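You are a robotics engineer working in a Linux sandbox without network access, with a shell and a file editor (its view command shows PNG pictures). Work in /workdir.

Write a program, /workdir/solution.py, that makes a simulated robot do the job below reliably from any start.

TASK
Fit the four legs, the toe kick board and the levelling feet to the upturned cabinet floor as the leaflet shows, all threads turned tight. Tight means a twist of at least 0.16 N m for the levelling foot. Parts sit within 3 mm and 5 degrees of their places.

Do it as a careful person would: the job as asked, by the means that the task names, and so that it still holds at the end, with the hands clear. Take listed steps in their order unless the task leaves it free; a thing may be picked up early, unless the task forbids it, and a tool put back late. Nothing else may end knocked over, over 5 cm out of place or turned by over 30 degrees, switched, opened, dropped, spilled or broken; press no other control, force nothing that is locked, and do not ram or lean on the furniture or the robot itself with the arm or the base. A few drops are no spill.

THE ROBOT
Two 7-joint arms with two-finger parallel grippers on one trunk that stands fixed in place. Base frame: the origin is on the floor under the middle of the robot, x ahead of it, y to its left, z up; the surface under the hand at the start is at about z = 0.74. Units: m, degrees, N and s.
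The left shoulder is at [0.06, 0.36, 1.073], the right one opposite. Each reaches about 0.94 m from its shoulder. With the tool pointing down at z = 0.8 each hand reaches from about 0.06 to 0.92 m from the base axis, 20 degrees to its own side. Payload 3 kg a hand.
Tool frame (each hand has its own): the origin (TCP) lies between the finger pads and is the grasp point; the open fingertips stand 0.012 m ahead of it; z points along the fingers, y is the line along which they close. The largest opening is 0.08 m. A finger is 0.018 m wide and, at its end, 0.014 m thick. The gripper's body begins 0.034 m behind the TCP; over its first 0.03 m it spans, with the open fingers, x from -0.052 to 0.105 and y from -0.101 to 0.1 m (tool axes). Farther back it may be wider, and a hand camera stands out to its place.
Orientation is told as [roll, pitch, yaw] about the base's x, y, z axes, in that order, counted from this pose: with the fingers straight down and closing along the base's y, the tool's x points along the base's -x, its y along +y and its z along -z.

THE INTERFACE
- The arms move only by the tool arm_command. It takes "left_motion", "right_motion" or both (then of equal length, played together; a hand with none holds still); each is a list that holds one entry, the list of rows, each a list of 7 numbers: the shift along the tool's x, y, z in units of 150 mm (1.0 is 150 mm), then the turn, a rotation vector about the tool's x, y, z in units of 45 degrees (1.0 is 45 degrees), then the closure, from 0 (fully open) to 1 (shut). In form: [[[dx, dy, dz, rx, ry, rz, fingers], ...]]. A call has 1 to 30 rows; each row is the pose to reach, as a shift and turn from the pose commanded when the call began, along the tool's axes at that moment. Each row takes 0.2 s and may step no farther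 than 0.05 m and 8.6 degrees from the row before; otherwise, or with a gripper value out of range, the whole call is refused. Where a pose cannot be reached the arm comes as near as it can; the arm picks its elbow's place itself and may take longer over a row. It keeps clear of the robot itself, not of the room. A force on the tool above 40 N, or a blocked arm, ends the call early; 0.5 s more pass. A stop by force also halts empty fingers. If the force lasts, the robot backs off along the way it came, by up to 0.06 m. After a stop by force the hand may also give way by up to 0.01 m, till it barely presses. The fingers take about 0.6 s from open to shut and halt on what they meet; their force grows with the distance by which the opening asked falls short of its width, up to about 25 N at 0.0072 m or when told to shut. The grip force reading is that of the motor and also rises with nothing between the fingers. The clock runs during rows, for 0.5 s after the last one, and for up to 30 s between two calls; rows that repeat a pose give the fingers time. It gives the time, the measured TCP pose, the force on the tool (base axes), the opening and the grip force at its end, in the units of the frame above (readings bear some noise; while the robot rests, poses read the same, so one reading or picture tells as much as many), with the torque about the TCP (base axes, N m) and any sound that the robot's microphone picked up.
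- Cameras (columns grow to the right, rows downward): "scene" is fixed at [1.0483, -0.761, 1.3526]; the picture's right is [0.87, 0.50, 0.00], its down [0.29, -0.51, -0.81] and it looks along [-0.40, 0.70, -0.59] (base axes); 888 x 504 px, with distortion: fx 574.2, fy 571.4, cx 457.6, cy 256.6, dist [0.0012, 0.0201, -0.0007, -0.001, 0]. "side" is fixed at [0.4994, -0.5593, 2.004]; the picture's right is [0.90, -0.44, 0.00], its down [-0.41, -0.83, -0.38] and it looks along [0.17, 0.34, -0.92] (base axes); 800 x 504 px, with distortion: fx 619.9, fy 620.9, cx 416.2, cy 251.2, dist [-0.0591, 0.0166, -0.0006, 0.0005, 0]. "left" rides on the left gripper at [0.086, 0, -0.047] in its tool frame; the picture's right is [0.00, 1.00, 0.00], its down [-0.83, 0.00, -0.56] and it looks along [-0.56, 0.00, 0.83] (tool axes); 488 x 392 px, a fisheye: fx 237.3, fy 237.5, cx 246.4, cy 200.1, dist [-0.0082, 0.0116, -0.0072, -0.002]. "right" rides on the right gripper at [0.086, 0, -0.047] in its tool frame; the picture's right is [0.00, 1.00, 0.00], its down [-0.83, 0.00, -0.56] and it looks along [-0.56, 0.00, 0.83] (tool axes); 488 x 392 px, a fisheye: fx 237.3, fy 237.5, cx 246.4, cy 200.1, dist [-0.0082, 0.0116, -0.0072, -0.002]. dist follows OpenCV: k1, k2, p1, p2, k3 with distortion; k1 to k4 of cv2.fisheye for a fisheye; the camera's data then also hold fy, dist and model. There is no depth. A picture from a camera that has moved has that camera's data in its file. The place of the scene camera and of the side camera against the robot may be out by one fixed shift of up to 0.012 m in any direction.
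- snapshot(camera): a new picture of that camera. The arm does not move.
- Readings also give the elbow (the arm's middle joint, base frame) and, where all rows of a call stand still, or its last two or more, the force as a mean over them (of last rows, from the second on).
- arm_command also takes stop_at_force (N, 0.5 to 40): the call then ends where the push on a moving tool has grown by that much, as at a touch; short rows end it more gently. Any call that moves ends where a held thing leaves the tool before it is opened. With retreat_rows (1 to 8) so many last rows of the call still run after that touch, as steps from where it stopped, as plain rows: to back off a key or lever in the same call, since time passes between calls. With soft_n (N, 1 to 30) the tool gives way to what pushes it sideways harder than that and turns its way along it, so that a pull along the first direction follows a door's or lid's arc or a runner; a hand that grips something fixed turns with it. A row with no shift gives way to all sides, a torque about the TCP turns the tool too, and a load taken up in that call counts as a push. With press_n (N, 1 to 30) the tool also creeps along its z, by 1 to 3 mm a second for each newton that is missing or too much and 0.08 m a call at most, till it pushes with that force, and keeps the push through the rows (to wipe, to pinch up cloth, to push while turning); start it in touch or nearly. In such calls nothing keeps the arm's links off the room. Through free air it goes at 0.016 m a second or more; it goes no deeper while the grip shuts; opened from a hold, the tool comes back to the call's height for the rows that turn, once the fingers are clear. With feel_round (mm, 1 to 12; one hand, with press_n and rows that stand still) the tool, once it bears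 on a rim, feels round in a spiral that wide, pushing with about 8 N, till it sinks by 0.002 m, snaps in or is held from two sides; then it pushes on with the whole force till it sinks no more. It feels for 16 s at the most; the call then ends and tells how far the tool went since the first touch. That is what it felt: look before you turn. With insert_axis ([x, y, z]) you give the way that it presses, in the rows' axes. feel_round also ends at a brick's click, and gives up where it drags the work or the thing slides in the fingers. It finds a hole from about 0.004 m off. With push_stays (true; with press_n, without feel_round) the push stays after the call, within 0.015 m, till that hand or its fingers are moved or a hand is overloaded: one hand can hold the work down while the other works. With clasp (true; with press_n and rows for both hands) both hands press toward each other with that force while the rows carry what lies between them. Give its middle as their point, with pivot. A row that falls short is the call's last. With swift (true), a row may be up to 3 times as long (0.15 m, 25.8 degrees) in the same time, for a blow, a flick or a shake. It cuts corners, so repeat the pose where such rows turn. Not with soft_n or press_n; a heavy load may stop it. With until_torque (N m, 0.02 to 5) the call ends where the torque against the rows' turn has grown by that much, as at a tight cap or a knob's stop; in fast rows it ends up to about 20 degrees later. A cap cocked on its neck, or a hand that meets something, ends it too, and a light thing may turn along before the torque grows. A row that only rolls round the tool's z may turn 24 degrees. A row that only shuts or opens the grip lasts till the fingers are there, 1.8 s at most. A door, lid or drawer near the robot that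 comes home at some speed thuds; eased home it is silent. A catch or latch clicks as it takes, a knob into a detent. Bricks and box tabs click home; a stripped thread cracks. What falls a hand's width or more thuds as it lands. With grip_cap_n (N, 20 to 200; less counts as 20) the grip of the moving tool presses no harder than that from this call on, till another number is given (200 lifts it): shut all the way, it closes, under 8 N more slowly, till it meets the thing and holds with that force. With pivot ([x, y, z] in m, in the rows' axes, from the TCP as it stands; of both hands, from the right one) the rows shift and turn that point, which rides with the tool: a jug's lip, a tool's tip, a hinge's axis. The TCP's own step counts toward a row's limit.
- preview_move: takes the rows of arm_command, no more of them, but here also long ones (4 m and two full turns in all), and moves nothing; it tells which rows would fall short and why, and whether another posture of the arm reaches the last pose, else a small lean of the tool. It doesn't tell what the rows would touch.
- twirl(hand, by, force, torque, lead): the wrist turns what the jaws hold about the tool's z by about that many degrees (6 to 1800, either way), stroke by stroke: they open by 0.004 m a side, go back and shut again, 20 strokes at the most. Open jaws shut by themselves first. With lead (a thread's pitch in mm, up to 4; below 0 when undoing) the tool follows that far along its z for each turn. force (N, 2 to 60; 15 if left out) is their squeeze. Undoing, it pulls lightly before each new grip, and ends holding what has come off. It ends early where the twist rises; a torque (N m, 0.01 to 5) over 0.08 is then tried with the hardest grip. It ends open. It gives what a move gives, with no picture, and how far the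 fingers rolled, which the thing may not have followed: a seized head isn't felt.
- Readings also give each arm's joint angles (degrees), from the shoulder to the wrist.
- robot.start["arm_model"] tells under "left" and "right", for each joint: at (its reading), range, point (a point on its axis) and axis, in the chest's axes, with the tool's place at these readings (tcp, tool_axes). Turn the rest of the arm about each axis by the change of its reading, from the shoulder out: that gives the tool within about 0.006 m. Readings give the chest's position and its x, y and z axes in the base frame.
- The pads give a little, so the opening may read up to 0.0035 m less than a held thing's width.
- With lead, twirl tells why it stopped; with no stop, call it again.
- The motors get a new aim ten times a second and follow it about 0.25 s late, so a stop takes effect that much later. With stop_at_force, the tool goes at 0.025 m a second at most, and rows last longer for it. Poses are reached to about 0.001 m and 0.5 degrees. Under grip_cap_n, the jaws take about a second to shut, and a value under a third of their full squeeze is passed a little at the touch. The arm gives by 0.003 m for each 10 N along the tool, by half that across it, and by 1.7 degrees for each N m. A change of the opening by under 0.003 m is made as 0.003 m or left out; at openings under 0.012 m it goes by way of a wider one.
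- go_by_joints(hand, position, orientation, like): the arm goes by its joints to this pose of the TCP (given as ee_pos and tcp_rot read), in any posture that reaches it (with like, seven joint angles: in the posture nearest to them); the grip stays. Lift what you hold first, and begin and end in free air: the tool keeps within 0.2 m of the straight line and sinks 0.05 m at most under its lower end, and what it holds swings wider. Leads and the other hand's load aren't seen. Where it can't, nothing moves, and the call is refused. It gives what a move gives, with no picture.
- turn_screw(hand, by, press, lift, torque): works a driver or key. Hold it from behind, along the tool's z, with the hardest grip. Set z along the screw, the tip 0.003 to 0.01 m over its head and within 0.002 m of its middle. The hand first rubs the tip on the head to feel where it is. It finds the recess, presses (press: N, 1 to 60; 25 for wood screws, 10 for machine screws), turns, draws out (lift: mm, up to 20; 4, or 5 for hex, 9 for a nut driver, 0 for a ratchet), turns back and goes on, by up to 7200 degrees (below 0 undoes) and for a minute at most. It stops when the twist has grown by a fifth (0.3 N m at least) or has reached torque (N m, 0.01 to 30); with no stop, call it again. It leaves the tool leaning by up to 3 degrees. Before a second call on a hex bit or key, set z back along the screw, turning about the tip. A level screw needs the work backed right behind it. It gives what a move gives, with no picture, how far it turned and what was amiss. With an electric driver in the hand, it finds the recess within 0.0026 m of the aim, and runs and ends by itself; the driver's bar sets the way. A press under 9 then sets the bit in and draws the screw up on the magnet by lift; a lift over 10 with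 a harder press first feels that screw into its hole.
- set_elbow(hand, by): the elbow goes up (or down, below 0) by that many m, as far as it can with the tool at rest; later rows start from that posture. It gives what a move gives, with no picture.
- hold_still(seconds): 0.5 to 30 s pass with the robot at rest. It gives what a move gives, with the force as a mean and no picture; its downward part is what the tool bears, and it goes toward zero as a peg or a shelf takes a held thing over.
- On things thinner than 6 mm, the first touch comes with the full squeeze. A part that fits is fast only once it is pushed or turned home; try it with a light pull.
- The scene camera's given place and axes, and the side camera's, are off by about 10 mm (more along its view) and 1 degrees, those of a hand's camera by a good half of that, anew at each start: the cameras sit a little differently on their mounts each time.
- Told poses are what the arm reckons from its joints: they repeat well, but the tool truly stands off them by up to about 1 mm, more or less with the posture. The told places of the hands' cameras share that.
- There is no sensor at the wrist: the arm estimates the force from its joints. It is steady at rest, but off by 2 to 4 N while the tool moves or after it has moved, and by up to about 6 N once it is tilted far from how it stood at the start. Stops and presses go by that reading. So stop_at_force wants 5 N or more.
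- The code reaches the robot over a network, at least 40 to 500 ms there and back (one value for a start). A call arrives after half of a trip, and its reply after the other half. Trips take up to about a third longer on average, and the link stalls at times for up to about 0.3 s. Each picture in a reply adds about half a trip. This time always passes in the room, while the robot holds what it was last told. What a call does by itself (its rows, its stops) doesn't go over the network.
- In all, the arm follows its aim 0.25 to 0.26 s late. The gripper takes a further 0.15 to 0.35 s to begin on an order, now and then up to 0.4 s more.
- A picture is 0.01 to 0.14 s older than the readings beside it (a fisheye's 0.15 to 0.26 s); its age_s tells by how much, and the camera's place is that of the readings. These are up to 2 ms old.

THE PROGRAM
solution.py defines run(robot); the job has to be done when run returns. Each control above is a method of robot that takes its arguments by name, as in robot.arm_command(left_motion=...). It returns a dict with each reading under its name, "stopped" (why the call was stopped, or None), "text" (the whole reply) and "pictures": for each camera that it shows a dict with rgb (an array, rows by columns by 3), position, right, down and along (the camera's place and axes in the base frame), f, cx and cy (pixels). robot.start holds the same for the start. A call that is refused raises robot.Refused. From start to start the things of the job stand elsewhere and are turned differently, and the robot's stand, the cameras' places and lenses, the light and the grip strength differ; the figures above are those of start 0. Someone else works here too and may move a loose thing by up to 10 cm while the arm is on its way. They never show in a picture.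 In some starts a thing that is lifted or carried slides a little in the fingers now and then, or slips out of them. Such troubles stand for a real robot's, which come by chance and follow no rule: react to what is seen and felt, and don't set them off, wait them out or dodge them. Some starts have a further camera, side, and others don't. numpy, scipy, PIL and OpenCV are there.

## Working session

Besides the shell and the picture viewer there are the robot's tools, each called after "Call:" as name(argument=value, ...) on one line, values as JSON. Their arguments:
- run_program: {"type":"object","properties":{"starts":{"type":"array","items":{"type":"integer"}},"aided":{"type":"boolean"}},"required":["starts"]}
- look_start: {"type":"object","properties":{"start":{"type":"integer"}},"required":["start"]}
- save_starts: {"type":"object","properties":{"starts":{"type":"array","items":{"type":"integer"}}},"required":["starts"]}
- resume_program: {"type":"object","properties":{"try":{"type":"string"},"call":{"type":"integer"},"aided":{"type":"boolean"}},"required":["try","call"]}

Start 0 reads:
t: 0.0
left_ee_pos: [0.5576, 0.2219, 0.9823]
left_tcp_rot: [0.0, 0.0, 0.0]
left_ft_force: [0.0, 0.0, 0.0]
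left_moment: [0.0, 0.0, 0.0]
left_gripper_width: 0.08
left_grasp_force: 0.2
left_joint angles: [11.0, 1.3, 4.5, 131.1, -0.1, 47.7, 15.6]
left_elbow: [0.146, 0.337, 1.3869]
right_ee_pos: [0.6343, -0.2857, 1.0103]
right_tcp_rot: [0.0, 0.0, 0.0]
right_ft_force: [0.0, 0.0, 0.0]
right_moment: [0.0, 0.0, 0.0]
right_gripper_width: 0.08
right_grasp_force: 0.0
right_joint angles: [5.5, 8.9, 1.9, 116.5, -0.4, 54.6, 7.6]
right_elbow: [0.1889, -0.3449, 1.3729]
chest position: [-0.0001, -0.0, 1.073]
chest axes: [[1.0, 0.0, 0.0], [0.0, 1.0, 0.0], [0.0, 0.0, 1.0]]
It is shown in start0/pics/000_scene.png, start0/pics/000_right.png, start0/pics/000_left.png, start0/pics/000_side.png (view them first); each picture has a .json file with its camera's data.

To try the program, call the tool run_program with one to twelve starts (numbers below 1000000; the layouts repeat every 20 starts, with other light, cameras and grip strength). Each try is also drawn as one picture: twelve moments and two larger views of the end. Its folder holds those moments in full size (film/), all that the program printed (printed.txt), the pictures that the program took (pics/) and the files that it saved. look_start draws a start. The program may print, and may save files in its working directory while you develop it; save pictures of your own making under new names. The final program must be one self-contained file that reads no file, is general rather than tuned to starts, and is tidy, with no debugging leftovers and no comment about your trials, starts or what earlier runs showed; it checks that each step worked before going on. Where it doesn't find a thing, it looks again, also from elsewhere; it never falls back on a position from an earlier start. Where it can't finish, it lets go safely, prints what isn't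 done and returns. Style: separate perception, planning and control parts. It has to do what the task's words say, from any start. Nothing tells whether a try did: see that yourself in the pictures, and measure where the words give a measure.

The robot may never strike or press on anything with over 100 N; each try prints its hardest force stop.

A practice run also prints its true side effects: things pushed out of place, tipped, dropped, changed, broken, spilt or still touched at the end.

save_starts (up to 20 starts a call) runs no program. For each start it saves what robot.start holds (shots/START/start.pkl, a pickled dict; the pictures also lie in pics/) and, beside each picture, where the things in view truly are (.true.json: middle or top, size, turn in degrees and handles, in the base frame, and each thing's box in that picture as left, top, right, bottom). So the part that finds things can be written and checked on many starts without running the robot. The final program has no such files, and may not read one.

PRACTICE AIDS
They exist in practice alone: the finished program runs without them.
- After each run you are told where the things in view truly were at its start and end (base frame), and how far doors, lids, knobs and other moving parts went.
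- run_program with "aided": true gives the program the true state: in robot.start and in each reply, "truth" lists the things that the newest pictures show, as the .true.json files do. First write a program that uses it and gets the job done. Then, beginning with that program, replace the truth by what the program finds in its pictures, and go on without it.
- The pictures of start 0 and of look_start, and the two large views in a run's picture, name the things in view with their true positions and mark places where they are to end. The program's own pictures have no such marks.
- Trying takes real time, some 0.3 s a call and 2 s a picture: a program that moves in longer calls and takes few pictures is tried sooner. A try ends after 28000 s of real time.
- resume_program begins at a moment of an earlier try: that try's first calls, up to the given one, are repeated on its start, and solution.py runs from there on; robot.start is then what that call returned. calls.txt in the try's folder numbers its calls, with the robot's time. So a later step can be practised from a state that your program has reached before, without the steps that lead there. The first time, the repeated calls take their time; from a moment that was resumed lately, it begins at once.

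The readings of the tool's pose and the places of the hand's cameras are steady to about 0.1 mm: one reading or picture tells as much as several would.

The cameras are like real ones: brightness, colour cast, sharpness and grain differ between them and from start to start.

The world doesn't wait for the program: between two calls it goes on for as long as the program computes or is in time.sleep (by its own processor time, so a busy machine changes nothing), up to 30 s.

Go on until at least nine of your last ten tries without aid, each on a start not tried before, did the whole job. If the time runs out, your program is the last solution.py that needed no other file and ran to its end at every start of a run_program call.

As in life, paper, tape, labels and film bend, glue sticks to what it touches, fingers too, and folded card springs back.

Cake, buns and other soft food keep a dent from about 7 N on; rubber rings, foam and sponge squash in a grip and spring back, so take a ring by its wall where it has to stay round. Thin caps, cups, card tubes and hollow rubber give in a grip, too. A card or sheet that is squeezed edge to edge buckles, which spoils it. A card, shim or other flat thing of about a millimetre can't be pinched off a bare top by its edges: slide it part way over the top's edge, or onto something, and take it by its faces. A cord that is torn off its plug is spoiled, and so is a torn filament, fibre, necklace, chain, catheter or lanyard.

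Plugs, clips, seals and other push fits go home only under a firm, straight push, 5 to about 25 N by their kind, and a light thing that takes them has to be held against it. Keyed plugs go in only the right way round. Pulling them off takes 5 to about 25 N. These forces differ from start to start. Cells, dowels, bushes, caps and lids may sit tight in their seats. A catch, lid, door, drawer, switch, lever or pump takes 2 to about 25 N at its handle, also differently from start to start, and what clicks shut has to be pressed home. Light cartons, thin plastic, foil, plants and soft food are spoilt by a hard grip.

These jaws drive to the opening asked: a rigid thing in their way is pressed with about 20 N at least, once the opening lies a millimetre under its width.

```bash
cd /workdir; ls -laR . | head -50; cat start0/pics/*.json; nproc; free -g; python3 -V; pip list 2>/dev/null
```

```text
.:
total 16
drwxr-xr-x  4 agent agent 4096 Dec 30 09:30 .
drwxr-xr-x 22 root  root  4096 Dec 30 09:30 ..
drwxr-xr-x  2 agent agent 4096 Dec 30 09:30 pics
drwxr-xr-x  3 agent agent 4096 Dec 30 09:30 start0

./pics:
total 8
drwxr-xr-x 2 agent agent 4096 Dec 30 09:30 .
drwxr-xr-x 4 agent agent 4096 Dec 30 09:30 ..

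./start0:
total 12
drwxr-xr-x 3 agent agent 4096 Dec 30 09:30 .
drwxr-xr-x 4 agent agent 4096 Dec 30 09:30 ..
drwxr-xr-x 2 agent agent 4096 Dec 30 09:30 pics

./start0/pics:
total 1836
drwxr-xr-x 2 agent agent   4096 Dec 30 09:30 .
drwxr-xr-x 3 agent agent   4096 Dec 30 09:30 ..
-rw-r--r-- 1 agent agent    267 Jan  1  1970 000_left.json
-rw-r--r-- 1 agent agent 250027 Jan  1  1970 000_left.png
-rw-r--r-- 1 agent agent    274 Jan  1  1970 000_right.json
-rw-r--r-- 1 agent agent 274895 Jan  1  1970 000_right.png
-rw-r--r-- 1 agent agent    274 Jan  1  1970 000_scene.json
-rw-r--r-- 1 agent agent 650737 Jan  1  1970 000_scene.png
-rw-r--r-- 1 agent agent    277 Jan  1  1970 000_side.json
-rw-r--r-- 1 agent agent 669862 Jan  1  1970 000_side.png
{"position": [0.4716, 0.2213, 1.0294], "right": [-0.0003, 1.0, 0.0004], "down": [0.8278, 0.0, 0.561], "along": [0.561, 0.0005, -0.8278], "f": 237.3, "cx": 246.4, "cy": 200.1, "fy": 237.5, "dist": [-0.0082, 0.0116, -0.0072, -0.002], "model": "fisheye", "age_s": 0.167}{"position": [0.5494, -0.2867, 1.0577], "right": [0.0003, 1.0, 0.0001], "down": [0.8276, -0.0003, 0.5614], "along": [0.5614, -0.0001, -0.8276], "f": 237.3, "cx": 246.4, "cy": 200.1, "fy": 237.5, "dist": [-0.0082, 0.0116, -0.0072, -0.002], "model": "fisheye", "age_s": 0.195}{"position": [1.0483, -0.761, 1.3526], "right": [0.8659, 0.5002, 0.0], "down": [0.294, -0.5089, -0.8091], "along": [-0.4047, 0.7006, -0.5877], "f": 574.2, "cx": 457.6, "cy": 256.6, "fy": 571.4, "dist": [0.0012, 0.0201, -0.0007, -0.001, 0], "model": "radial", "age_s": 0.074}{"position": [0.4994, -0.5593, 2.004], "right": [0.8972, -0.4416, 0.0], "down": [-0.4082, -0.8292, -0.3818], "along": [0.1686, 0.3425, -0.9243], "f": 619.9, "cx": 416.2, "cy": 251.2, "fy": 620.9, "dist": [-0.0591, 0.0166, -0.0006, 0.0005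, 0], "model": "radial", "age_s": 0.067}2
               total        used        free      shared  buff/cache   available
Mem:               3           0           3           0           0           3
Swap:              0           0           0
Python 3.13.15
```

View /workdir/start0/pics/000_scene.png

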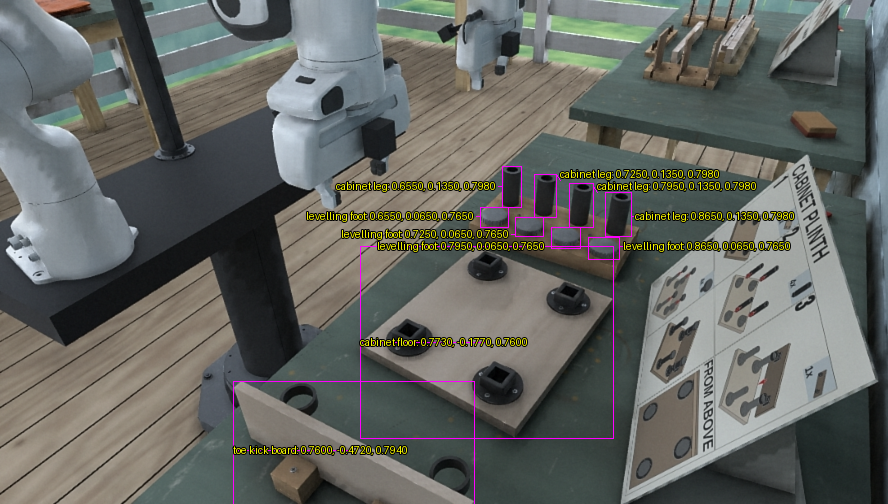

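View /workdir/start0/pics/000_side.png

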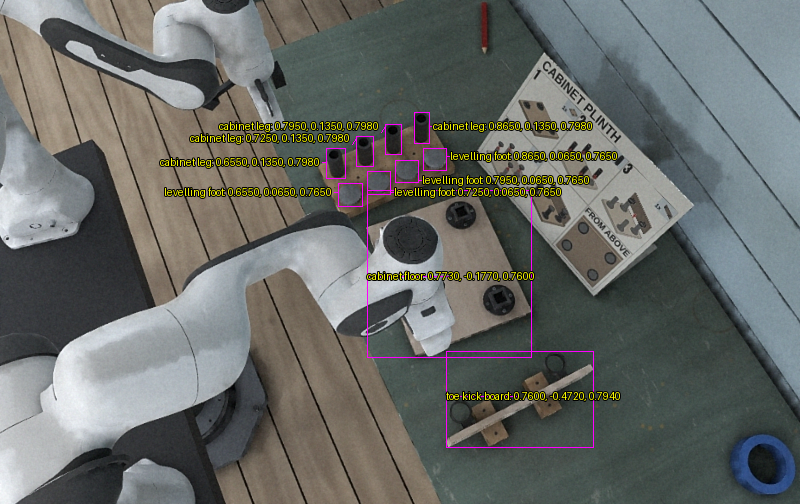

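View /workdir/start0/pics/000_left.png

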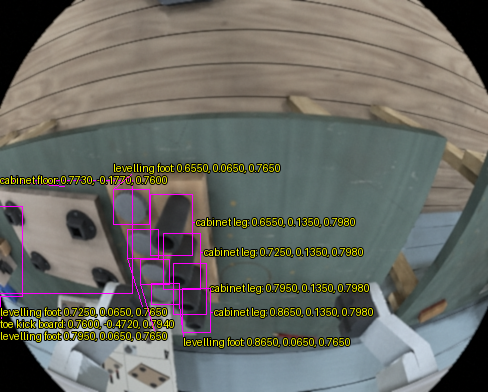

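View /workdir/start0/pics/000_right.png

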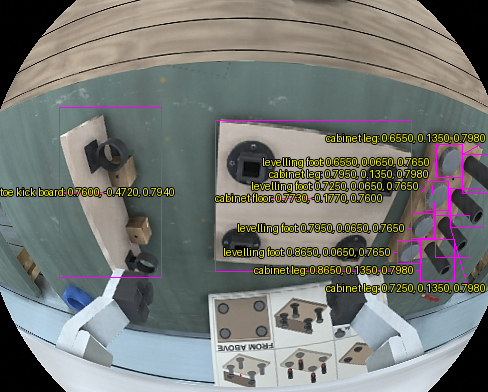

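Call:
save_starts(starts=[0,1,2,3,4,5,6,7,8,9,10,11,12,13,14,15,16,17,18,19])

```text
shots/0: start.pkl, pics/000_scene.true.json, pics/000_right.true.json, pics/000_left.true.json, pics/000_side.true.json
shots/1: start.pkl, pics/000_scene.true.json, pics/000_right.true.json, pics/000_left.true.json, pics/000_side.true.json
shots/2: start.pkl, pics/000_scene.true.json, pics/000_right.true.json, pics/000_left.true.json, pics/000_side.true.json
shots/3: start.pkl, pics/000_scene.true.json, pics/000_right.true.json, pics/000_left.true.json, pics/000_side.true.json
shots/4: start.pkl, pics/000_scene.true.json, pics/000_right.true.json, pics/000_left.true.json, pics/000_side.true.json
shots/5: start.pkl, pics/000_scene.true.json, pics/000_right.true.json, pics/000_left.true.json, pics/000_side.true.json
shots/6: start.pkl, pics/000_scene.true.json, pics/000_right.true.json, pics/000_left.true.json, pics/000_side.true.json
shots/7: start.pkl, pics/000_scene.true.json, pics/000_right.true.json, pics/000_left.true.json, pics/000_side.true.json
shots/8: start.pkl, pics/000_scene.true.json, pics/000_right.true.json, pics/000_left.true.json, pics/000_side.true.json
shots/9: start.pkl, pics/000_scene.true.json, pics/000_right.true.json, pics/000_left.true.json, pics/000_side.true.json
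shots/10: start.pkl, pics/000_scene.true.json, pics/000_right.true.json, pics/000_left.true.json, pics/000_side.true.json
shots/11: start.pkl, pics/000_scene.true.json, pics/000_right.true.json, pics/000_left.true.json, pics/000_side.true.json
shots/12: start.pkl, pics/000_scene.true.json, pics/000_right.true.json, pics/000_left.true.json, pics/000_side.true.json
shots/13: start.pkl, pics/000_scene.true.json, pics/000_right.true.json, pics/000_left.true.json, pics/000_side.true.json
shots/14: start.pkl, pics/000_scene.true.json, pics/000_right.true.json, pics/000_left.true.json, pics/000_side.true.json
shots/15: start.pkl, pics/000_scene.true.json, pics/000_right.true.json, pics/000_left.true.json, pics/000_side.true.json
shots/16: start.pkl, pics/000_scene.true.json, pics/000_right.true.json, pics/000_left.true.json, pics/000_side.true.json
shots/17: start.pkl, pics/000_scene.true.json, pics/000_right.true.json, pics/000_left.true.json, pics/000_side.true.json
shots/18: start.pkl, pics/000_scene.true.json, pics/000_right.true.json, pics/000_left.true.json, pics/000_side.true.json
shots/19: start.pkl, pics/000_scene.true.json, pics/000_right.true.json, pics/000_left.true.json, pics/000_side.true.json
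```

```bash
cd /workdir; ls -la shots/0 shots/0/pics; cat shots/0/pics/000_scene.true.json; echo; python3 -c "
import pickle,numpy as np
d=pickle.load(open('shots/0/start.pkl','rb'))
for k,v in d.items():
    if k=='pictures':
        for c,p in v.items(): print(c,{a:(b.shape if a=='rgb' else b) for a,b in p.items()})
    else: print(k,':',v)
import cv2,scipy,PIL; print(cv2.__version__,scipy.__version__,np.__version__)
"; python3 -c "import matplotlib; print(matplotlib.__version__)"; which gcc
```

```text
shots/0:
total 3632
drwxr-xr-x  3 agent agent    4096 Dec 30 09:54 .
drwxr-xr-x 22 agent agent    4096 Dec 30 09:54 ..
drwxr-xr-x  2 agent agent    4096 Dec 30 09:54 pics
-rw-r--r--  1 agent agent 3705437 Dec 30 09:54 start.pkl

shots/0/pics:
total 1836
drwxr-xr-x 2 agent agent   4096 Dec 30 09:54 .
drwxr-xr-x 3 agent agent   4096 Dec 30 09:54 ..
-rw-r--r-- 1 agent agent    267 Jan  1  1970 000_left.json
-rw-r--r-- 1 agent agent 235297 Jan  1  1970 000_left.png
-rw-r--r-- 1 agent agent   1756 Jan  1  1970 000_left.true.json
-rw-r--r-- 1 agent agent    274 Jan  1  1970 000_right.json
-rw-r--r-- 1 agent agent 261775 Jan  1  1970 000_right.png
-rw-r--r-- 1 agent agent   1757 Jan  1  1970 000_right.true.json
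-rw-r--r-- 1 agent agent    274 Jan  1  1970 000_scene.json
-rw-r--r-- 1 agent agent 649667 Jan  1  1970 000_scene.png
-rw-r--r-- 1 agent agent   1758 Jan  1  1970 000_scene.true.json
-rw-r--r-- 1 agent agent    277 Jan  1  1970 000_side.json
-rw-r--r-- 1 agent agent 685711 Jan  1  1970 000_side.png
-rw-r--r-- 1 agent agent   1758 Jan  1  1970 000_side.true.json
{"time_s": 0.0, "things": [{"name": "cabinet floor", "centre": [0.773, -0.177, 0.76], "size": [0.304, 0.26, 0.04], "yaw": -95.0, "tilt": 0, "foot_top_z": [0.74, 0.78], "box": [360, 246, 613, 438]}, {"name": "cabinet leg", "centre": [0.655, 0.135, 0.798], "size": [0.034, 0.034, 0.09], "yaw": -90.0, "tilt": 0, "foot_top_z": [0.753, 0.843], "box": [502, 166, 521, 207]}, {"name": "cabinet leg", "centre": [0.725, 0.135, 0.798], "size": [0.034, 0.034, 0.09], "yaw": -90.0, "tilt": 0, "foot_top_z": [0.753, 0.843], "box": [534, 174, 556, 217]}, {"name": "cabinet leg", "centre": [0.795, 0.135, 0.798], "size": [0.034, 0.034, 0.09], "yaw": -90.0, "tilt": 0, "foot_top_z": [0.753, 0.843], "box": [569, 183, 593, 227]}, {"name": "cabinet leg", "centre": [0.865, 0.135, 0.798], "size": [0.034, 0.034, 0.09], "yaw": -90.0, "tilt": 0, "foot_top_z": [0.753, 0.843], "box": [605, 192, 631, 236]}, {"name": "toe kick board", "centre": [0.76, -0.472, 0.794], "size": [0.304, 0.068, 0.092], "yaw": -180.0, "tilt": 0, "foot_top_z": [0.748, 0.84], "box": [233, 381, 474, 514]}, {"name": "levelling foot", "centre": [0.655, 0.065, 0.765], "size": [0.05, 0.05, 0.037], "yaw": -90.0, "tilt": 0, "foot_top_z": [0.746, 0.783], "box": [480, 207, 508, 227]}, {"name": "levelling foot", "centre": [0.725, 0.065, 0.765], "size": [0.05, 0.05, 0.037], "yaw": -90.0, "tilt": 0, "foot_top_z": [0.746, 0.783], "box": [515, 217, 543, 236]}, {"name": "levelling foot",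 "centre": [0.795, 0.065, 0.765], "size": [0.05, 0.05, 0.037], "yaw": -90.0, "tilt": 0, "foot_top_z": [0.746, 0.783], "box": [551, 227, 580, 248]}, {"name": "levelling foot", "centre": [0.865, 0.065, 0.765], "size": [0.05, 0.05, 0.037], "yaw": -90.0, "tilt": 0, "foot_top_z": [0.746, 0.783], "box": [588, 237, 619, 259]}]}
stopped : None
text : t: 0.0
left_ee_pos: [0.5576, 0.2219, 0.9823]
left_tcp_rot: [0.0, 0.0, 0.0]
left_ft_force: [0.0, 0.0, 0.0]
left_moment: [0.0, 0.0, 0.0]
left_gripper_width: 0.08
left_grasp_force: 0.2
left_joint angles: [11.0, 1.3, 4.5, 131.1, -0.1, 47.7, 15.6]
left_elbow: [0.146, 0.337, 1.3869]
right_ee_pos: [0.6343, -0.2857, 1.0103]
right_tcp_rot: [0.0, 0.0, 0.0]
right_ft_force: [0.0, 0.0, 0.0]
right_moment: [0.0, 0.0, 0.0]
right_gripper_width: 0.08
right_grasp_force: 0.0
right_joint angles: [5.5, 8.9, 1.9, 116.5, -0.4, 54.6, 7.6]
right_elbow: [0.1889, -0.3449, 1.3729]
chest position: [-0.0001, -0.0, 1.073]
chest axes: [[1.0, 0.0, 0.0], [0.0, 1.0, 0.0], [0.0, 0.0, 1.0]]
t : 0.0
left_ee_pos : [0.5576, 0.2219, 0.9823]
left_tcp_rot : [0.0, 0.0, 0.0]
left_ft_force : [0.0, 0.0, 0.0]
left_moment : [0.0, 0.0, 0.0]
left_gripper_width : 0.08
left_grasp_force : 0.2
left_joint angles : [11.0, 1.3, 4.5, 131.1, -0.1, 47.7, 15.6]
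left_elbow : [0.146, 0.337, 1.3869]
right_ee_pos : [0.6343, -0.2857, 1.0103]
right_tcp_rot : [0.0, 0.0, 0.0]
right_ft_force : [0.0, 0.0, 0.0]
right_moment : [0.0, 0.0, 0.0]
right_gripper_width : 0.08
right_grasp_force : 0.0
right_joint angles : [5.5, 8.9, 1.9, 116.5, -0.4, 54.6, 7.6]
right_elbow : [0.1889, -0.3449, 1.3729]
chest position : [-0.0001, -0.0, 1.073]
chest axes : [[1.0, 0.0, 0.0], [0.0, 1.0, 0.0], [0.0, 0.0, 1.0]]
scene {'position': array([ 1.0483, -0.761 ,  1.3526]), 'right': array([0.8659, 0.5002, 0.    ]), 'down': array([ 0.294 , -0.5089, -0.8091]), 'along': array([-0.4047,  0.7006, -0.5877]), 'f': 574.2, 'cx': 457.6, 'cy': 256.6, 'fy': 571.4, 'dist': array([ 0.0012,  0.0201, -0.0007, -0.001 ,  0.    ]), 'model': 'radial', 'age_s': 0.074, 'rgb': (504, 888, 3)}
right {'position': array([ 0.5494, -0.2867,  1.0577]), 'right': array([3.e-04, 1.e+00, 1.e-04]), 'down': array([ 8.276e-01, -3.000e-04,  5.614e-01]), 'along': array([ 5.614e-01, -1.000e-04, -8.276e-01]), 'f': 237.3, 'cx': 246.4, 'cy': 200.1, 'fy': 237.5, 'dist': array([-0.0082,  0.0116, -0.0072, -0.002 ]), 'model': 'fisheye', 'age_s': 0.195, 'rgb': (392, 488, 3)}
left {'position': array([0.4716, 0.2213, 1.0294]), 'right': array([-3.e-04,  1.e+00,  4.e-04]), 'down': array([0.8278, 0.    , 0.561 ]), 'along': array([ 5.610e-01,  5.000e-04, -8.278e-01]), 'f': 237.3, 'cx': 246.4, 'cy': 200.1, 'fy': 237.5, 'dist': array([-0.0082,  0.0116, -0.0072, -0.002 ]), 'model': 'fisheye', 'age_s': 0.167, 'rgb': (392, 488, 3)}
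side {'position': array([ 0.4994, -0.5593,  2.004 ]), 'right': array([ 0.8972, -0.4416,  0.    ]), 'down': array([-0.4082, -0.8292, -0.3818]), 'along': array([ 0.1686,  0.3425, -0.9243]), 'f': 619.9, 'cx': 416.2, 'cy': 251.2, 'fy': 620.9, 'dist': array([-0.0591,  0.0166, -0.0006,  0.0005,  0.    ]), 'model': 'radial', 'age_s': 0.067, 'rgb': (504, 800, 3)}
arm_model : {'left': {'at': [11.02, 1.25, 4.48, 131.1, -0.13, 47.67, 15.6], 'range': [[-164.0, 164.0], [-99.0, 99.0], [-164.0, 164.0], [6.0, 174.0], [-164.0, 164.0], [-33.0, 179.0], [-209.0, 119.0]], 'point': [[0.06, 0.36, 0.0], [0.06, 0.36, 0.0], [0.0668, 0.3587, 0.3159], [0.1463, 0.3366, 0.3141], [0.4732, 0.2456, 0.1164], [0.4732, 0.2456, 0.1164], [0.558, 0.222, 0.0094]], 'axis': [[0.0, 0.0, -1.0], [0.1911, 0.9816, 0.0], [-0.0215, 0.0042, -0.9998], [0.2672, 0.9636, -0.0017], [-0.7119, 0.1986, 0.6736], [0.2686, 0.9632, -0.0001], [0.0003, 0.0, 1.0]], 'slides': [False, False, False, False, False, False, False], 'tcp': [0.5579, 0.222, -0.0906], 'tool_axes': [[-1.0, -0.0003, 0.0003], [-0.0003, 1.0, 0.0], [-0.0003, 0.0, -1.0]]}, 'right': {'at': [5.53, 8.87, 1.89, 116.53, -0.39, 54.62, 7.65], 'range': [[-164.0, 164.0], [-99.0, 99.0], [-164.0, 164.0], [6.0, 174.0], [-164.0, 164.0], [-33.0, 179.0], [-209.0, 119.0]], 'point': [[0.06, -0.36, 0.0], [0.06, -0.36, 0.0], [0.1085, -0.3553, 0.3122], [0.1893, -0.3447, 0.2995], [0.547, -0.2974, 0.1443], [0.547, -0.2974, 0.1443], [0.6342, -0.2858, 0.0373]], 'axis': [[0.0, 0.0, 1.0], [-0.0965, 0.9953, 0.0], [0.1535, 0.0149, 0.988], [-0.1289, 0.9916, 0.0051], [0.808, 0.108, -0.5792], [-0.1328, 0.9911, -0.0005], [-0.0001, -0.0005, -1.0]], 'slides': [False, False, False, False, False, False, False], 'tcp': [0.6342, -0.2858, -0.0627], 'tool_axes': [[-1.0, 0.0002, 0.0001], [0.0002, 1.0, -0.0005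], [-0.0001, -0.0005, -1.0]]}}
4.12.0 1.16.1 2.3.5Traceback (most recent call last):
  File "<string>", line 1, in <module>
    import matplotlib; print(matplotlib.__version__)
    ^^^^^^^^^^^^^^^^^
ModuleNotFoundError: No module named 'matplotlib'
which: no gcc in (/usr/local/sbin:/usr/local/bin:/usr/sbin:/usr/bin:/sbin:/bin)
```

```bash
cd /workdir; python3 -c "
import pickle,numpy as np,json,glob
for s in range(20):
    d=pickle.load(open(f'shots/{s}/start.pkl','rb'))
    T={}
    for f in glob.glob(f'shots/{s}/pics/*.true.json'):
        for t in json.load(open(f))['things']:
            T[(t['name'],tuple(t['centre']))]=t
    print('---',s,d['left_ee_pos'],d['right_ee_pos'],d['chest position'],{c:p['rgb'].shape[:2] for c,p in d['pictures'].items()}, d['pictures']['scene']['position'])
    seen=set()
    for k in sorted(T):
        t=T[k]
        if t['name'] in seen: print('      ',t['centre'],t['yaw'],end='');continue
        seen.add(t['name'])
        print('\n  ',t['name'],t['centre'],t['size'],t['yaw'],t['foot_top_z'],end='')
    print()
"
python3 -c "
from PIL import Image
ims=[Image.open(f'/workdir/shots/{s}/pics/000_scene.png').resize((592,336)) for s in range(20)]
for k in range(2):
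    W=Image.new('RGB',(592*3,336*4))
    for i,im in enumerate(ims[k*12:k*12+12]): W.paste(im,((i%3)*592,(i//3)*336))
    W.save(f'/workdir/pics/scenes{k}.png')
im=Image.open('/workdir/shots/0/pics/000_scene.png').crop((600,140,888,504)).resize((1152,1456),Image.LANCZOS).rotate(90,expand=True); im.save('/workdir/pics/leaf.png')
"
```

```text
--- 0 [0.5576, 0.2219, 0.9823] [0.6343, -0.2857, 1.0103] [-0.0001, -0.0, 1.073] {'scene': (504, 888), 'right': (392, 488), 'left': (392, 488), 'side': (504, 800)} [ 1.0483 -0.761   1.3526]

   cabinet floor [0.773, -0.177, 0.76] [0.304, 0.26, 0.04] -95.0 [0.74, 0.78]
   cabinet leg [0.655, 0.135, 0.798] [0.034, 0.034, 0.09] -90.0 [0.753, 0.843]       [0.725, 0.135, 0.798] -90.0       [0.795, 0.135, 0.798] -90.0       [0.865, 0.135, 0.798] -90.0
   levelling foot [0.655, 0.065, 0.765] [0.05, 0.05, 0.037] -90.0 [0.746, 0.783]       [0.725, 0.065, 0.765] -90.0       [0.795, 0.065, 0.765] -90.0       [0.865, 0.065, 0.765] -90.0
   toe kick board [0.76, -0.472, 0.794] [0.304, 0.068, 0.092] -180.0 [0.748, 0.84]
--- 1 [0.5461, 0.1981, 1.0319] [0.5828, -0.2064, 0.9859] [0.0001, 0.0002, 1.0731] {'scene': (504, 888), 'right': (392, 488), 'left': (392, 488), 'side': (504, 800)} [ 0.6227 -0.6459  1.5935]

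   cabinet floor [0.788, -0.225, 0.76] [0.304, 0.26, 0.04] -88.0 [0.74, 0.78]
   cabinet leg [0.655, 0.135, 0.798] [0.034, 0.034, 0.09] -90.0 [0.753, 0.843]       [0.725, 0.135, 0.798] -90.0       [0.795, 0.135, 0.798] -90.0       [0.865, 0.135, 0.798] -90.0
   levelling foot [0.655, 0.065, 0.765] [0.05, 0.05, 0.037] -90.0 [0.746, 0.783]       [0.725, 0.065, 0.765] -90.0       [0.795, 0.065, 0.765] -90.0       [0.865, 0.065, 0.765] -90.0
   toe kick board [0.76, -0.473, 0.794] [0.304, 0.068, 0.092] 180.0 [0.748, 0.84]
--- 2 [0.6178, 0.3159, 1.0175] [0.5719, -0.1897, 1.0313] [-0.0, 0.0001, 1.0729] {'scene': (504, 888), 'right': (392, 488), 'left': (392, 488), 'side': (504, 800)} [ 0.5869 -0.6003  1.6221]

   cabinet floor [0.752, -0.207, 0.76] [0.304, 0.26, 0.04] -85.0 [0.74, 0.78]
   cabinet leg [0.655, 0.135, 0.798] [0.034, 0.034, 0.09] -90.0 [0.753, 0.843]       [0.725, 0.135, 0.798] -90.0       [0.795, 0.135, 0.798] -90.0       [0.865, 0.135, 0.798] -90.0
   levelling foot [0.655, 0.065, 0.765] [0.05, 0.05, 0.037] -90.0 [0.746, 0.783]       [0.725, 0.065, 0.765] -90.0       [0.795, 0.065, 0.765] -90.0       [0.865, 0.065, 0.765] -90.0
   toe kick board [0.76, -0.473, 0.794] [0.304, 0.068, 0.092] 180.0 [0.748, 0.84]
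--- 3 [0.6426, 0.2519, 1.0604] [0.6435, -0.1936, 1.0295] [-0.0, -0.0001, 1.073] {'scene': (504, 888), 'right': (392, 488), 'left': (392, 488), 'side': (504, 800)} [-0.2419 -1.0167  1.828 ]

   cabinet floor [0.764, -0.153, 0.76] [0.304, 0.26, 0.04] -103.0 [0.74, 0.78]
   cabinet leg [0.655, 0.135, 0.798] [0.034, 0.034, 0.09] -90.0 [0.753, 0.843]       [0.725, 0.135, 0.798] -90.0       [0.795, 0.135, 0.798] -90.0       [0.865, 0.135, 0.798] -90.0
   levelling foot [0.655, 0.065, 0.765] [0.05, 0.05, 0.037] -90.0 [0.746, 0.783]       [0.725, 0.065, 0.765] -90.0       [0.795, 0.065, 0.765] -90.0       [0.865, 0.065, 0.765] -90.0
   toe kick board [0.76, -0.473, 0.794] [0.304, 0.068, 0.092] 180.0 [0.748, 0.84]
--- 4 [0.5309, 0.2742, 1.0035] [0.4915, -0.176, 1.0157] [-0.0001, 0.0, 1.073] {'scene': (504, 888), 'right': (392, 488), 'left': (392, 488), 'side': (504, 800)} [ 0.3846 -1.0639  1.6318]

   cabinet floor [0.82, -0.198, 0.76] [0.304, 0.26, 0.04] -79.0 [0.74, 0.78]
   cabinet leg [0.655, 0.135, 0.798] [0.034, 0.034, 0.09] -90.0 [0.753, 0.843]       [0.725, 0.135, 0.798] -90.0       [0.795, 0.135, 0.798] -90.0       [0.865, 0.135, 0.798] -90.0
   levelling foot [0.655, 0.065, 0.765] [0.05, 0.05, 0.037] -90.0 [0.746, 0.783]       [0.725, 0.065, 0.765] -90.0       [0.795, 0.065, 0.765] -90.0       [0.865, 0.065, 0.765] -90.0
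   toe kick board [0.76, -0.472, 0.794] [0.304, 0.068, 0.092] -180.0 [0.748, 0.84]
--- 5 [0.5167, 0.2646, 1.051] [0.6201, -0.1945, 1.0602] [0.0001, -0.0001, 1.0729] {'scene': (504, 888), 'right': (392, 488), 'left': (392, 488), 'side': (504, 800)} [ 0.999  -0.6935  1.4959]

   cabinet floor [0.728, -0.185, 0.76] [0.304, 0.26, 0.04] -84.0 [0.74, 0.78]
   cabinet leg [0.655, 0.135, 0.798] [0.034, 0.034, 0.09] -90.0 [0.753, 0.843]       [0.725, 0.135, 0.798] -90.0       [0.795, 0.135, 0.798] -90.0       [0.865, 0.135, 0.798] -90.0
   levelling foot [0.655, 0.065, 0.765] [0.05, 0.05, 0.037] -90.0 [0.746, 0.783]       [0.725, 0.065, 0.765] -90.0       [0.795, 0.065, 0.765] -90.0       [0.865, 0.065, 0.765] -90.0
   toe kick board [0.76, -0.472, 0.794] [0.304, 0.068, 0.092] -180.0 [0.748, 0.84]
--- 6 [0.5657, 0.1995, 1.045] [0.6102, -0.3022, 1.0666] [-0.0001, -0.0002, 1.0731] {'scene': (504, 888), 'right': (392, 488), 'left': (392, 488), 'side': (504, 800)} [0.614  0.3152 1.5986]

   cabinet floor [0.746, -0.179, 0.76] [0.304, 0.26, 0.04] -87.0 [0.74, 0.78]
   cabinet leg [0.655, 0.135, 0.798] [0.034, 0.034, 0.09] -90.0 [0.753, 0.843]       [0.725, 0.135, 0.798] -90.0       [0.795, 0.135, 0.798] -90.0       [0.865, 0.135, 0.798] -90.0
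   levelling foot [0.655, 0.065, 0.765] [0.05, 0.05, 0.037] -90.0 [0.746, 0.783]       [0.725, 0.065, 0.765] -90.0       [0.795, 0.065, 0.765] -90.0       [0.865, 0.065, 0.765] -90.0
   toe kick board [0.76, -0.473, 0.794] [0.304, 0.068, 0.092] 180.0 [0.748, 0.84]
--- 7 [0.6014, 0.322, 1.0288] [0.6632, -0.2152, 1.0307] [0.0002, 0.0001, 1.073] {'scene': (504, 888), 'right': (392, 488), 'left': (392, 488), 'side': (504, 800)} [ 0.1897 -1.0546  1.517 ]

   cabinet floor [0.768, -0.173, 0.76] [0.304, 0.26, 0.04] -87.0 [0.74, 0.78]
   cabinet leg [0.655, 0.135, 0.798] [0.034, 0.034, 0.09] -90.0 [0.753, 0.843]       [0.725, 0.135, 0.798] -90.0       [0.795, 0.135, 0.798] -90.0       [0.865, 0.135, 0.798] -90.0
   levelling foot [0.655, 0.065, 0.765] [0.05, 0.05, 0.037] -90.0 [0.746, 0.783]       [0.725, 0.065, 0.765] -90.0       [0.795, 0.065, 0.765] -90.0       [0.865, 0.065, 0.765] -90.0
   toe kick board [0.76, -0.473, 0.794] [0.304, 0.068, 0.092] 180.0 [0.748, 0.84]
--- 8 [0.6235, 0.2776, 1.0254] [0.5764, -0.2999, 1.0178] [0.0, -0.0, 1.0732] {'scene': (504, 888), 'right': (392, 488), 'left': (392, 488), 'side': (504, 800)} [ 0.5902 -0.5903  1.6099]

   cabinet floor [0.813, -0.205, 0.76] [0.304, 0.26, 0.04] -101.0 [0.74, 0.78]
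   cabinet leg [0.655, 0.135, 0.798] [0.034, 0.034, 0.09] -90.0 [0.753, 0.843]       [0.725, 0.135, 0.798] -90.0       [0.795, 0.135, 0.798] -90.0       [0.865, 0.135, 0.798] -90.0
   levelling foot [0.655, 0.065, 0.765] [0.05, 0.05, 0.037] -90.0 [0.746, 0.783]       [0.725, 0.065, 0.765] -90.0       [0.795, 0.065, 0.765] -90.0       [0.865, 0.065, 0.765] -90.0
   toe kick board [0.76, -0.473, 0.794] [0.304, 0.068, 0.092] 180.0 [0.748, 0.84]
--- 9 [0.6007, 0.2468, 1.0764] [0.6133, -0.2984, 1.0416] [0.0, 0.0001, 1.073] {'scene': (504, 888), 'right': (392, 488), 'left': (392, 488), 'side': (504, 800)} [0.9071 0.5219 1.4825]

   cabinet floor [0.751, -0.239, 0.76] [0.304, 0.26, 0.04] -76.0 [0.74, 0.78]
   cabinet leg [0.655, 0.135, 0.798] [0.034, 0.034, 0.09] -90.0 [0.753, 0.843]       [0.725, 0.135, 0.798] -90.0       [0.795, 0.135, 0.798] -90.0       [0.865, 0.135, 0.798] -90.0
   levelling foot [0.655, 0.065, 0.765] [0.05, 0.05, 0.037] -90.0 [0.746, 0.783]       [0.725, 0.065, 0.765] -90.0       [0.795, 0.065, 0.765] -90.0       [0.865, 0.065, 0.765] -90.0
   toe kick board [0.76, -0.473, 0.794] [0.304, 0.068, 0.092] 180.0 [0.748, 0.84]
--- 10 [0.5029, 0.2172, 1.0167] [0.5821, -0.2345, 1.0113] [-0.0, -0.0002, 1.073] {'scene': (504, 888), 'right': (392, 488), 'left': (392, 488), 'side': (504, 800)} [ 0.6326 -0.665   1.6147]

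   cabinet floor [0.786, -0.174, 0.76] [0.304, 0.26, 0.04] -63.0 [0.74, 0.78]
   cabinet leg [0.655, 0.135, 0.798] [0.034, 0.034, 0.09] -90.0 [0.753, 0.843]       [0.725, 0.135, 0.798] -90.0       [0.795, 0.135, 0.798] -90.0       [0.865, 0.135, 0.798] -90.0
   levelling foot [0.655, 0.065, 0.765] [0.05, 0.05, 0.037] -90.0 [0.746, 0.783]       [0.725, 0.065, 0.765] -90.0       [0.795, 0.065, 0.765] -90.0       [0.865, 0.065, 0.765] -90.0
   toe kick board [0.76, -0.473, 0.794] [0.304, 0.068, 0.092] 180.0 [0.748, 0.84]
--- 11 [0.4807, 0.2676, 1.0735] [0.4717, -0.2429, 1.0455] [-0.0, -0.0, 1.073] {'scene': (504, 888), 'right': (392, 488), 'left': (392, 488), 'side': (504, 800)} [0.7043 0.5902 1.4834]

   cabinet floor [0.771, -0.168, 0.76] [0.304, 0.26, 0.04] -76.0 [0.74, 0.78]
   cabinet leg [0.655, 0.135, 0.798] [0.034, 0.034, 0.09] -90.0 [0.753, 0.843]       [0.725, 0.135, 0.798] -90.0       [0.795, 0.135, 0.798] -90.0       [0.865, 0.135, 0.798] -90.0
   levelling foot [0.655, 0.065, 0.765] [0.05, 0.05, 0.037] -90.0 [0.746, 0.783]       [0.725, 0.065, 0.765] -90.0       [0.795, 0.065, 0.765] -90.0       [0.865, 0.065, 0.765] -90.0
   toe kick board [0.76, -0.473, 0.794] [0.304, 0.068, 0.092] 180.0 [0.748, 0.84]
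--- 12 [0.6138, 0.3311, 1.0653] [0.5456, -0.2362, 1.0446] [0.0001, -0.0, 1.073] {'scene': (504, 888), 'right': (392, 488), 'left': (392, 488), 'side': (504, 800)} [0.92   0.422  1.5949]

   cabinet floor [0.774, -0.17, 0.76] [0.304, 0.26, 0.04] -91.0 [0.74, 0.78]
   cabinet leg [0.655, 0.135, 0.798] [0.034, 0.034, 0.09] -90.0 [0.753, 0.843]       [0.725, 0.135, 0.798] -90.0       [0.795, 0.135, 0.798] -90.0       [0.865, 0.135, 0.798] -90.0
   levelling foot [0.655, 0.065, 0.765] [0.05, 0.05, 0.037] -90.0 [0.746, 0.783]       [0.725, 0.065, 0.765] -90.0       [0.795, 0.065, 0.765] -90.0       [0.865, 0.065, 0.765] -90.0
   toe kick board [0.76, -0.473, 0.794] [0.304, 0.068, 0.092] 180.0 [0.748, 0.84]
--- 13 [0.4878, 0.1963, 1.0165] [0.6096, -0.2967, 0.9935] [-0.0, 0.0, 1.073] {'scene': (504, 888), 'right': (392, 488), 'left': (392, 488), 'side': (504, 800)} [0.4369 0.3746 1.5384]

   cabinet floor [0.74, -0.196, 0.76] [0.304, 0.26, 0.04] -93.0 [0.74, 0.78]
   cabinet leg [0.655, 0.135, 0.798] [0.034, 0.034, 0.09] -90.0 [0.753, 0.843]       [0.725, 0.135, 0.798] -90.0       [0.795, 0.135, 0.798] -90.0       [0.865, 0.135, 0.798] -90.0
   levelling foot [0.655, 0.065, 0.765] [0.05, 0.05, 0.037] -90.0 [0.746, 0.783]       [0.725, 0.065, 0.765] -90.0       [0.795, 0.065, 0.765] -90.0       [0.865, 0.065, 0.765] -90.0
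   toe kick board [0.76, -0.473, 0.794] [0.304, 0.068, 0.092] 180.0 [0.748, 0.84]
--- 14 [0.5937, 0.2783, 1.0482] [0.5154, -0.2641, 1.0593] [0.0, 0.0001, 1.073] {'scene': (504, 888), 'right': (392, 488), 'left': (392, 488), 'side': (504, 800)} [ 0.6442 -0.6915  1.5507]

   cabinet floor [0.742, -0.221, 0.76] [0.304, 0.26, 0.04] -72.0 [0.74, 0.78]
   cabinet leg [0.655, 0.135, 0.798] [0.034, 0.034, 0.09] -90.0 [0.753, 0.843]       [0.725, 0.135, 0.798] -90.0       [0.795, 0.135, 0.798] -90.0       [0.865, 0.135, 0.798] -90.0
   levelling foot [0.655, 0.065, 0.765] [0.05, 0.05, 0.037] -90.0 [0.746, 0.783]       [0.725, 0.065, 0.765] -90.0       [0.795, 0.065, 0.765] -90.0       [0.865, 0.065, 0.765] -90.0
   toe kick board [0.76, -0.473, 0.794] [0.304, 0.068, 0.092] 180.0 [0.748, 0.84]
--- 15 [0.4804, 0.1891, 0.99] [0.5129, -0.1969, 1.0786] [0.0001, -0.0001, 1.0731] {'scene': (504, 888), 'right': (392, 488), 'left': (392, 488), 'side': (504, 800)} [ 0.2614 -0.7644  1.3972]

   cabinet floor [0.767, -0.201, 0.76] [0.304, 0.26, 0.04] -114.0 [0.74, 0.78]
   cabinet leg [0.655, 0.135, 0.798] [0.034, 0.034, 0.09] -90.0 [0.753, 0.843]       [0.725, 0.135, 0.798] -90.0       [0.795, 0.135, 0.798] -90.0       [0.865, 0.135, 0.798] -90.0
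   levelling foot [0.655, 0.065, 0.765] [0.05, 0.05, 0.037] -90.0 [0.746, 0.783]       [0.725, 0.065, 0.765] -90.0       [0.795, 0.065, 0.765] -90.0       [0.865, 0.065, 0.765] -90.0
   toe kick board [0.76, -0.473, 0.794] [0.304, 0.068, 0.092] 180.0 [0.748, 0.84]
--- 16 [0.6015, 0.2135, 1.0457] [0.4903, -0.2441, 0.9899] [0.0002, -0.0001, 1.073] {'scene': (504, 888), 'right': (392, 488), 'left': (392, 488), 'side': (504, 800)} [ 0.4962 -0.658   1.5521]

   cabinet floor [0.767, -0.167, 0.76] [0.304, 0.26, 0.04] -85.0 [0.74, 0.78]
   cabinet leg [0.655, 0.135, 0.798] [0.034, 0.034, 0.09] -90.0 [0.753, 0.843]       [0.725, 0.135, 0.798] -90.0       [0.795, 0.135, 0.798] -90.0       [0.865, 0.135, 0.798] -90.0
   levelling foot [0.655, 0.065, 0.765] [0.05, 0.05, 0.037] -90.0 [0.746, 0.783]       [0.725, 0.065, 0.765] -90.0       [0.795, 0.065, 0.765] -90.0       [0.865, 0.065, 0.765] -90.0
   toe kick board [0.76, -0.472, 0.794] [0.304, 0.068, 0.092] -180.0 [0.748, 0.84]
--- 17 [0.6629, 0.212, 1.0191] [0.6159, -0.234, 0.9969] [-0.0, -0.0, 1.0731] {'scene': (504, 888), 'right': (392, 488), 'left': (392, 488), 'side': (504, 800)} [ 1.1339 -0.5713  1.4442]

   cabinet floor [0.749, -0.182, 0.76] [0.304, 0.26, 0.04] -82.0 [0.74, 0.78]
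   cabinet leg [0.655, 0.135, 0.798] [0.034, 0.034, 0.09] -90.0 [0.753, 0.843]       [0.725, 0.135, 0.798] -90.0       [0.795, 0.135, 0.798] -90.0       [0.865, 0.135, 0.798] -90.0
   levelling foot [0.655, 0.065, 0.765] [0.05, 0.05, 0.037] -90.0 [0.746, 0.783]       [0.725, 0.065, 0.765] -90.0       [0.795, 0.065, 0.765] -90.0       [0.865, 0.065, 0.765] -90.0
   toe kick board [0.76, -0.473, 0.794] [0.304, 0.068, 0.092] 180.0 [0.748, 0.84]
--- 18 [0.5647, 0.267, 1.0857] [0.4829, -0.1997, 1.0848] [0.0, 0.0, 1.073] {'scene': (504, 888), 'right': (392, 488), 'left': (392, 488), 'side': (504, 800)} [ 0.3957 -1.131   1.5246]

   cabinet floor [0.776, -0.198, 0.76] [0.304, 0.26, 0.04] -108.0 [0.74, 0.78]
   cabinet leg [0.655, 0.135, 0.798] [0.034, 0.034, 0.09] -90.0 [0.753, 0.843]       [0.725, 0.135, 0.798] -90.0       [0.795, 0.135, 0.798] -90.0       [0.865, 0.135, 0.798] -90.0
   levelling foot [0.655, 0.065, 0.765] [0.05, 0.05, 0.037] -90.0 [0.746, 0.783]       [0.725, 0.065, 0.765] -90.0       [0.795, 0.065, 0.765] -90.0       [0.865, 0.065, 0.765] -90.0
   toe kick board [0.76, -0.473, 0.794] [0.304, 0.068, 0.092] 180.0 [0.748, 0.84]
--- 19 [0.504, 0.2722, 1.0034] [0.4785, -0.2213, 1.0891] [0.0, -0.0001, 1.0731] {'scene': (504, 888), 'right': (392, 488), 'left': (392, 488), 'side': (504, 800)} [ 0.4596 -0.5676  1.6327]

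   cabinet floor [0.763, -0.176, 0.76] [0.304, 0.26, 0.04] -67.0 [0.74, 0.78]
   cabinet leg [0.655, 0.135, 0.798] [0.034, 0.034, 0.09] -90.0 [0.753, 0.843]       [0.725, 0.135, 0.798] -90.0       [0.795, 0.135, 0.798] -90.0       [0.865, 0.135, 0.798] -90.0
   levelling foot [0.655, 0.065, 0.765] [0.05, 0.05, 0.037] -90.0 [0.746, 0.783]       [0.725, 0.065, 0.765] -90.0       [0.795, 0.065, 0.765] -90.0       [0.865, 0.065, 0.765] -90.0
   toe kick board [0.76, -0.473, 0.794] [0.304, 0.068, 0.092] 180.0 [0.748, 0.84]
```

View /workdir/pics/scenes0.png

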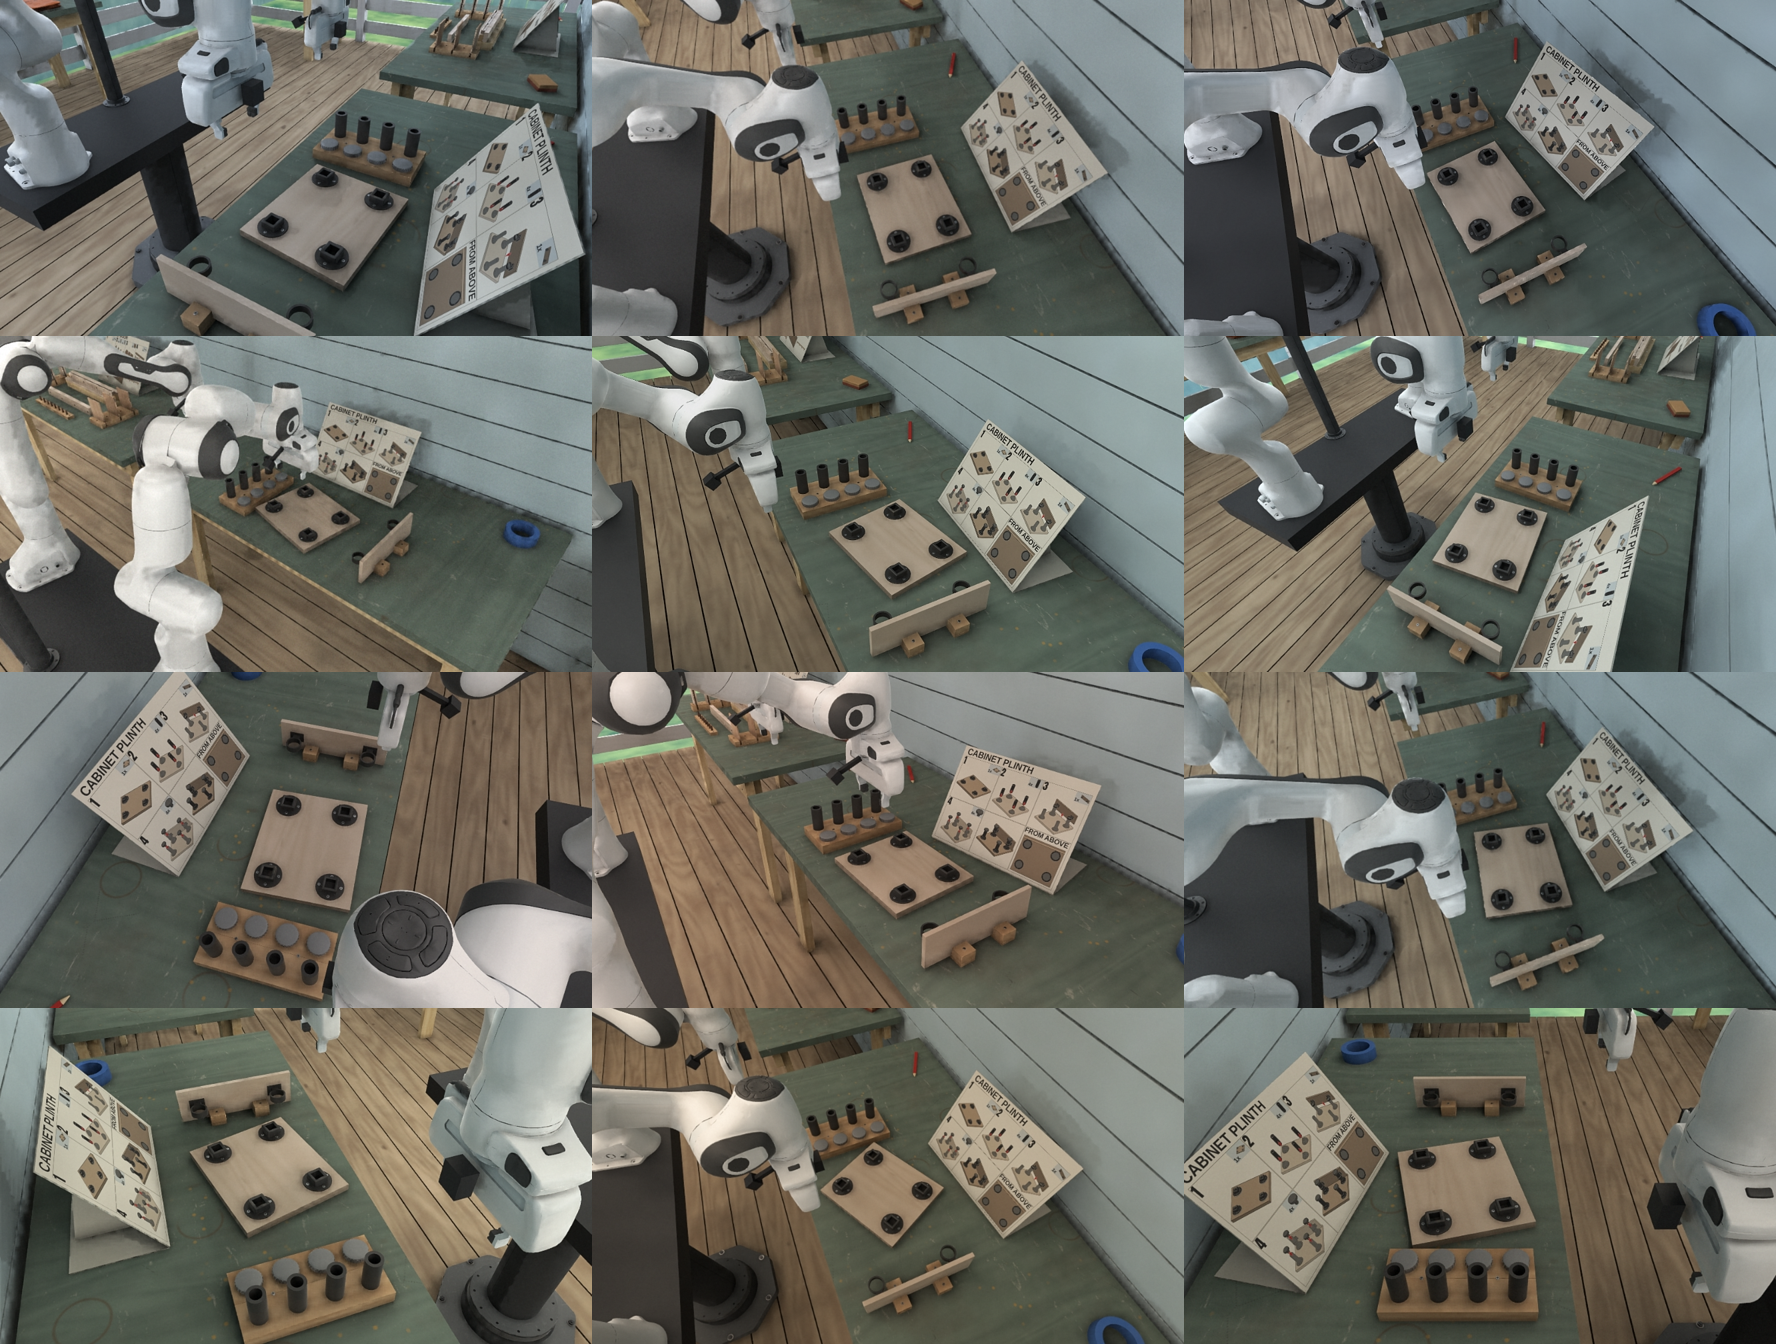

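View /workdir/pics/leaf.png

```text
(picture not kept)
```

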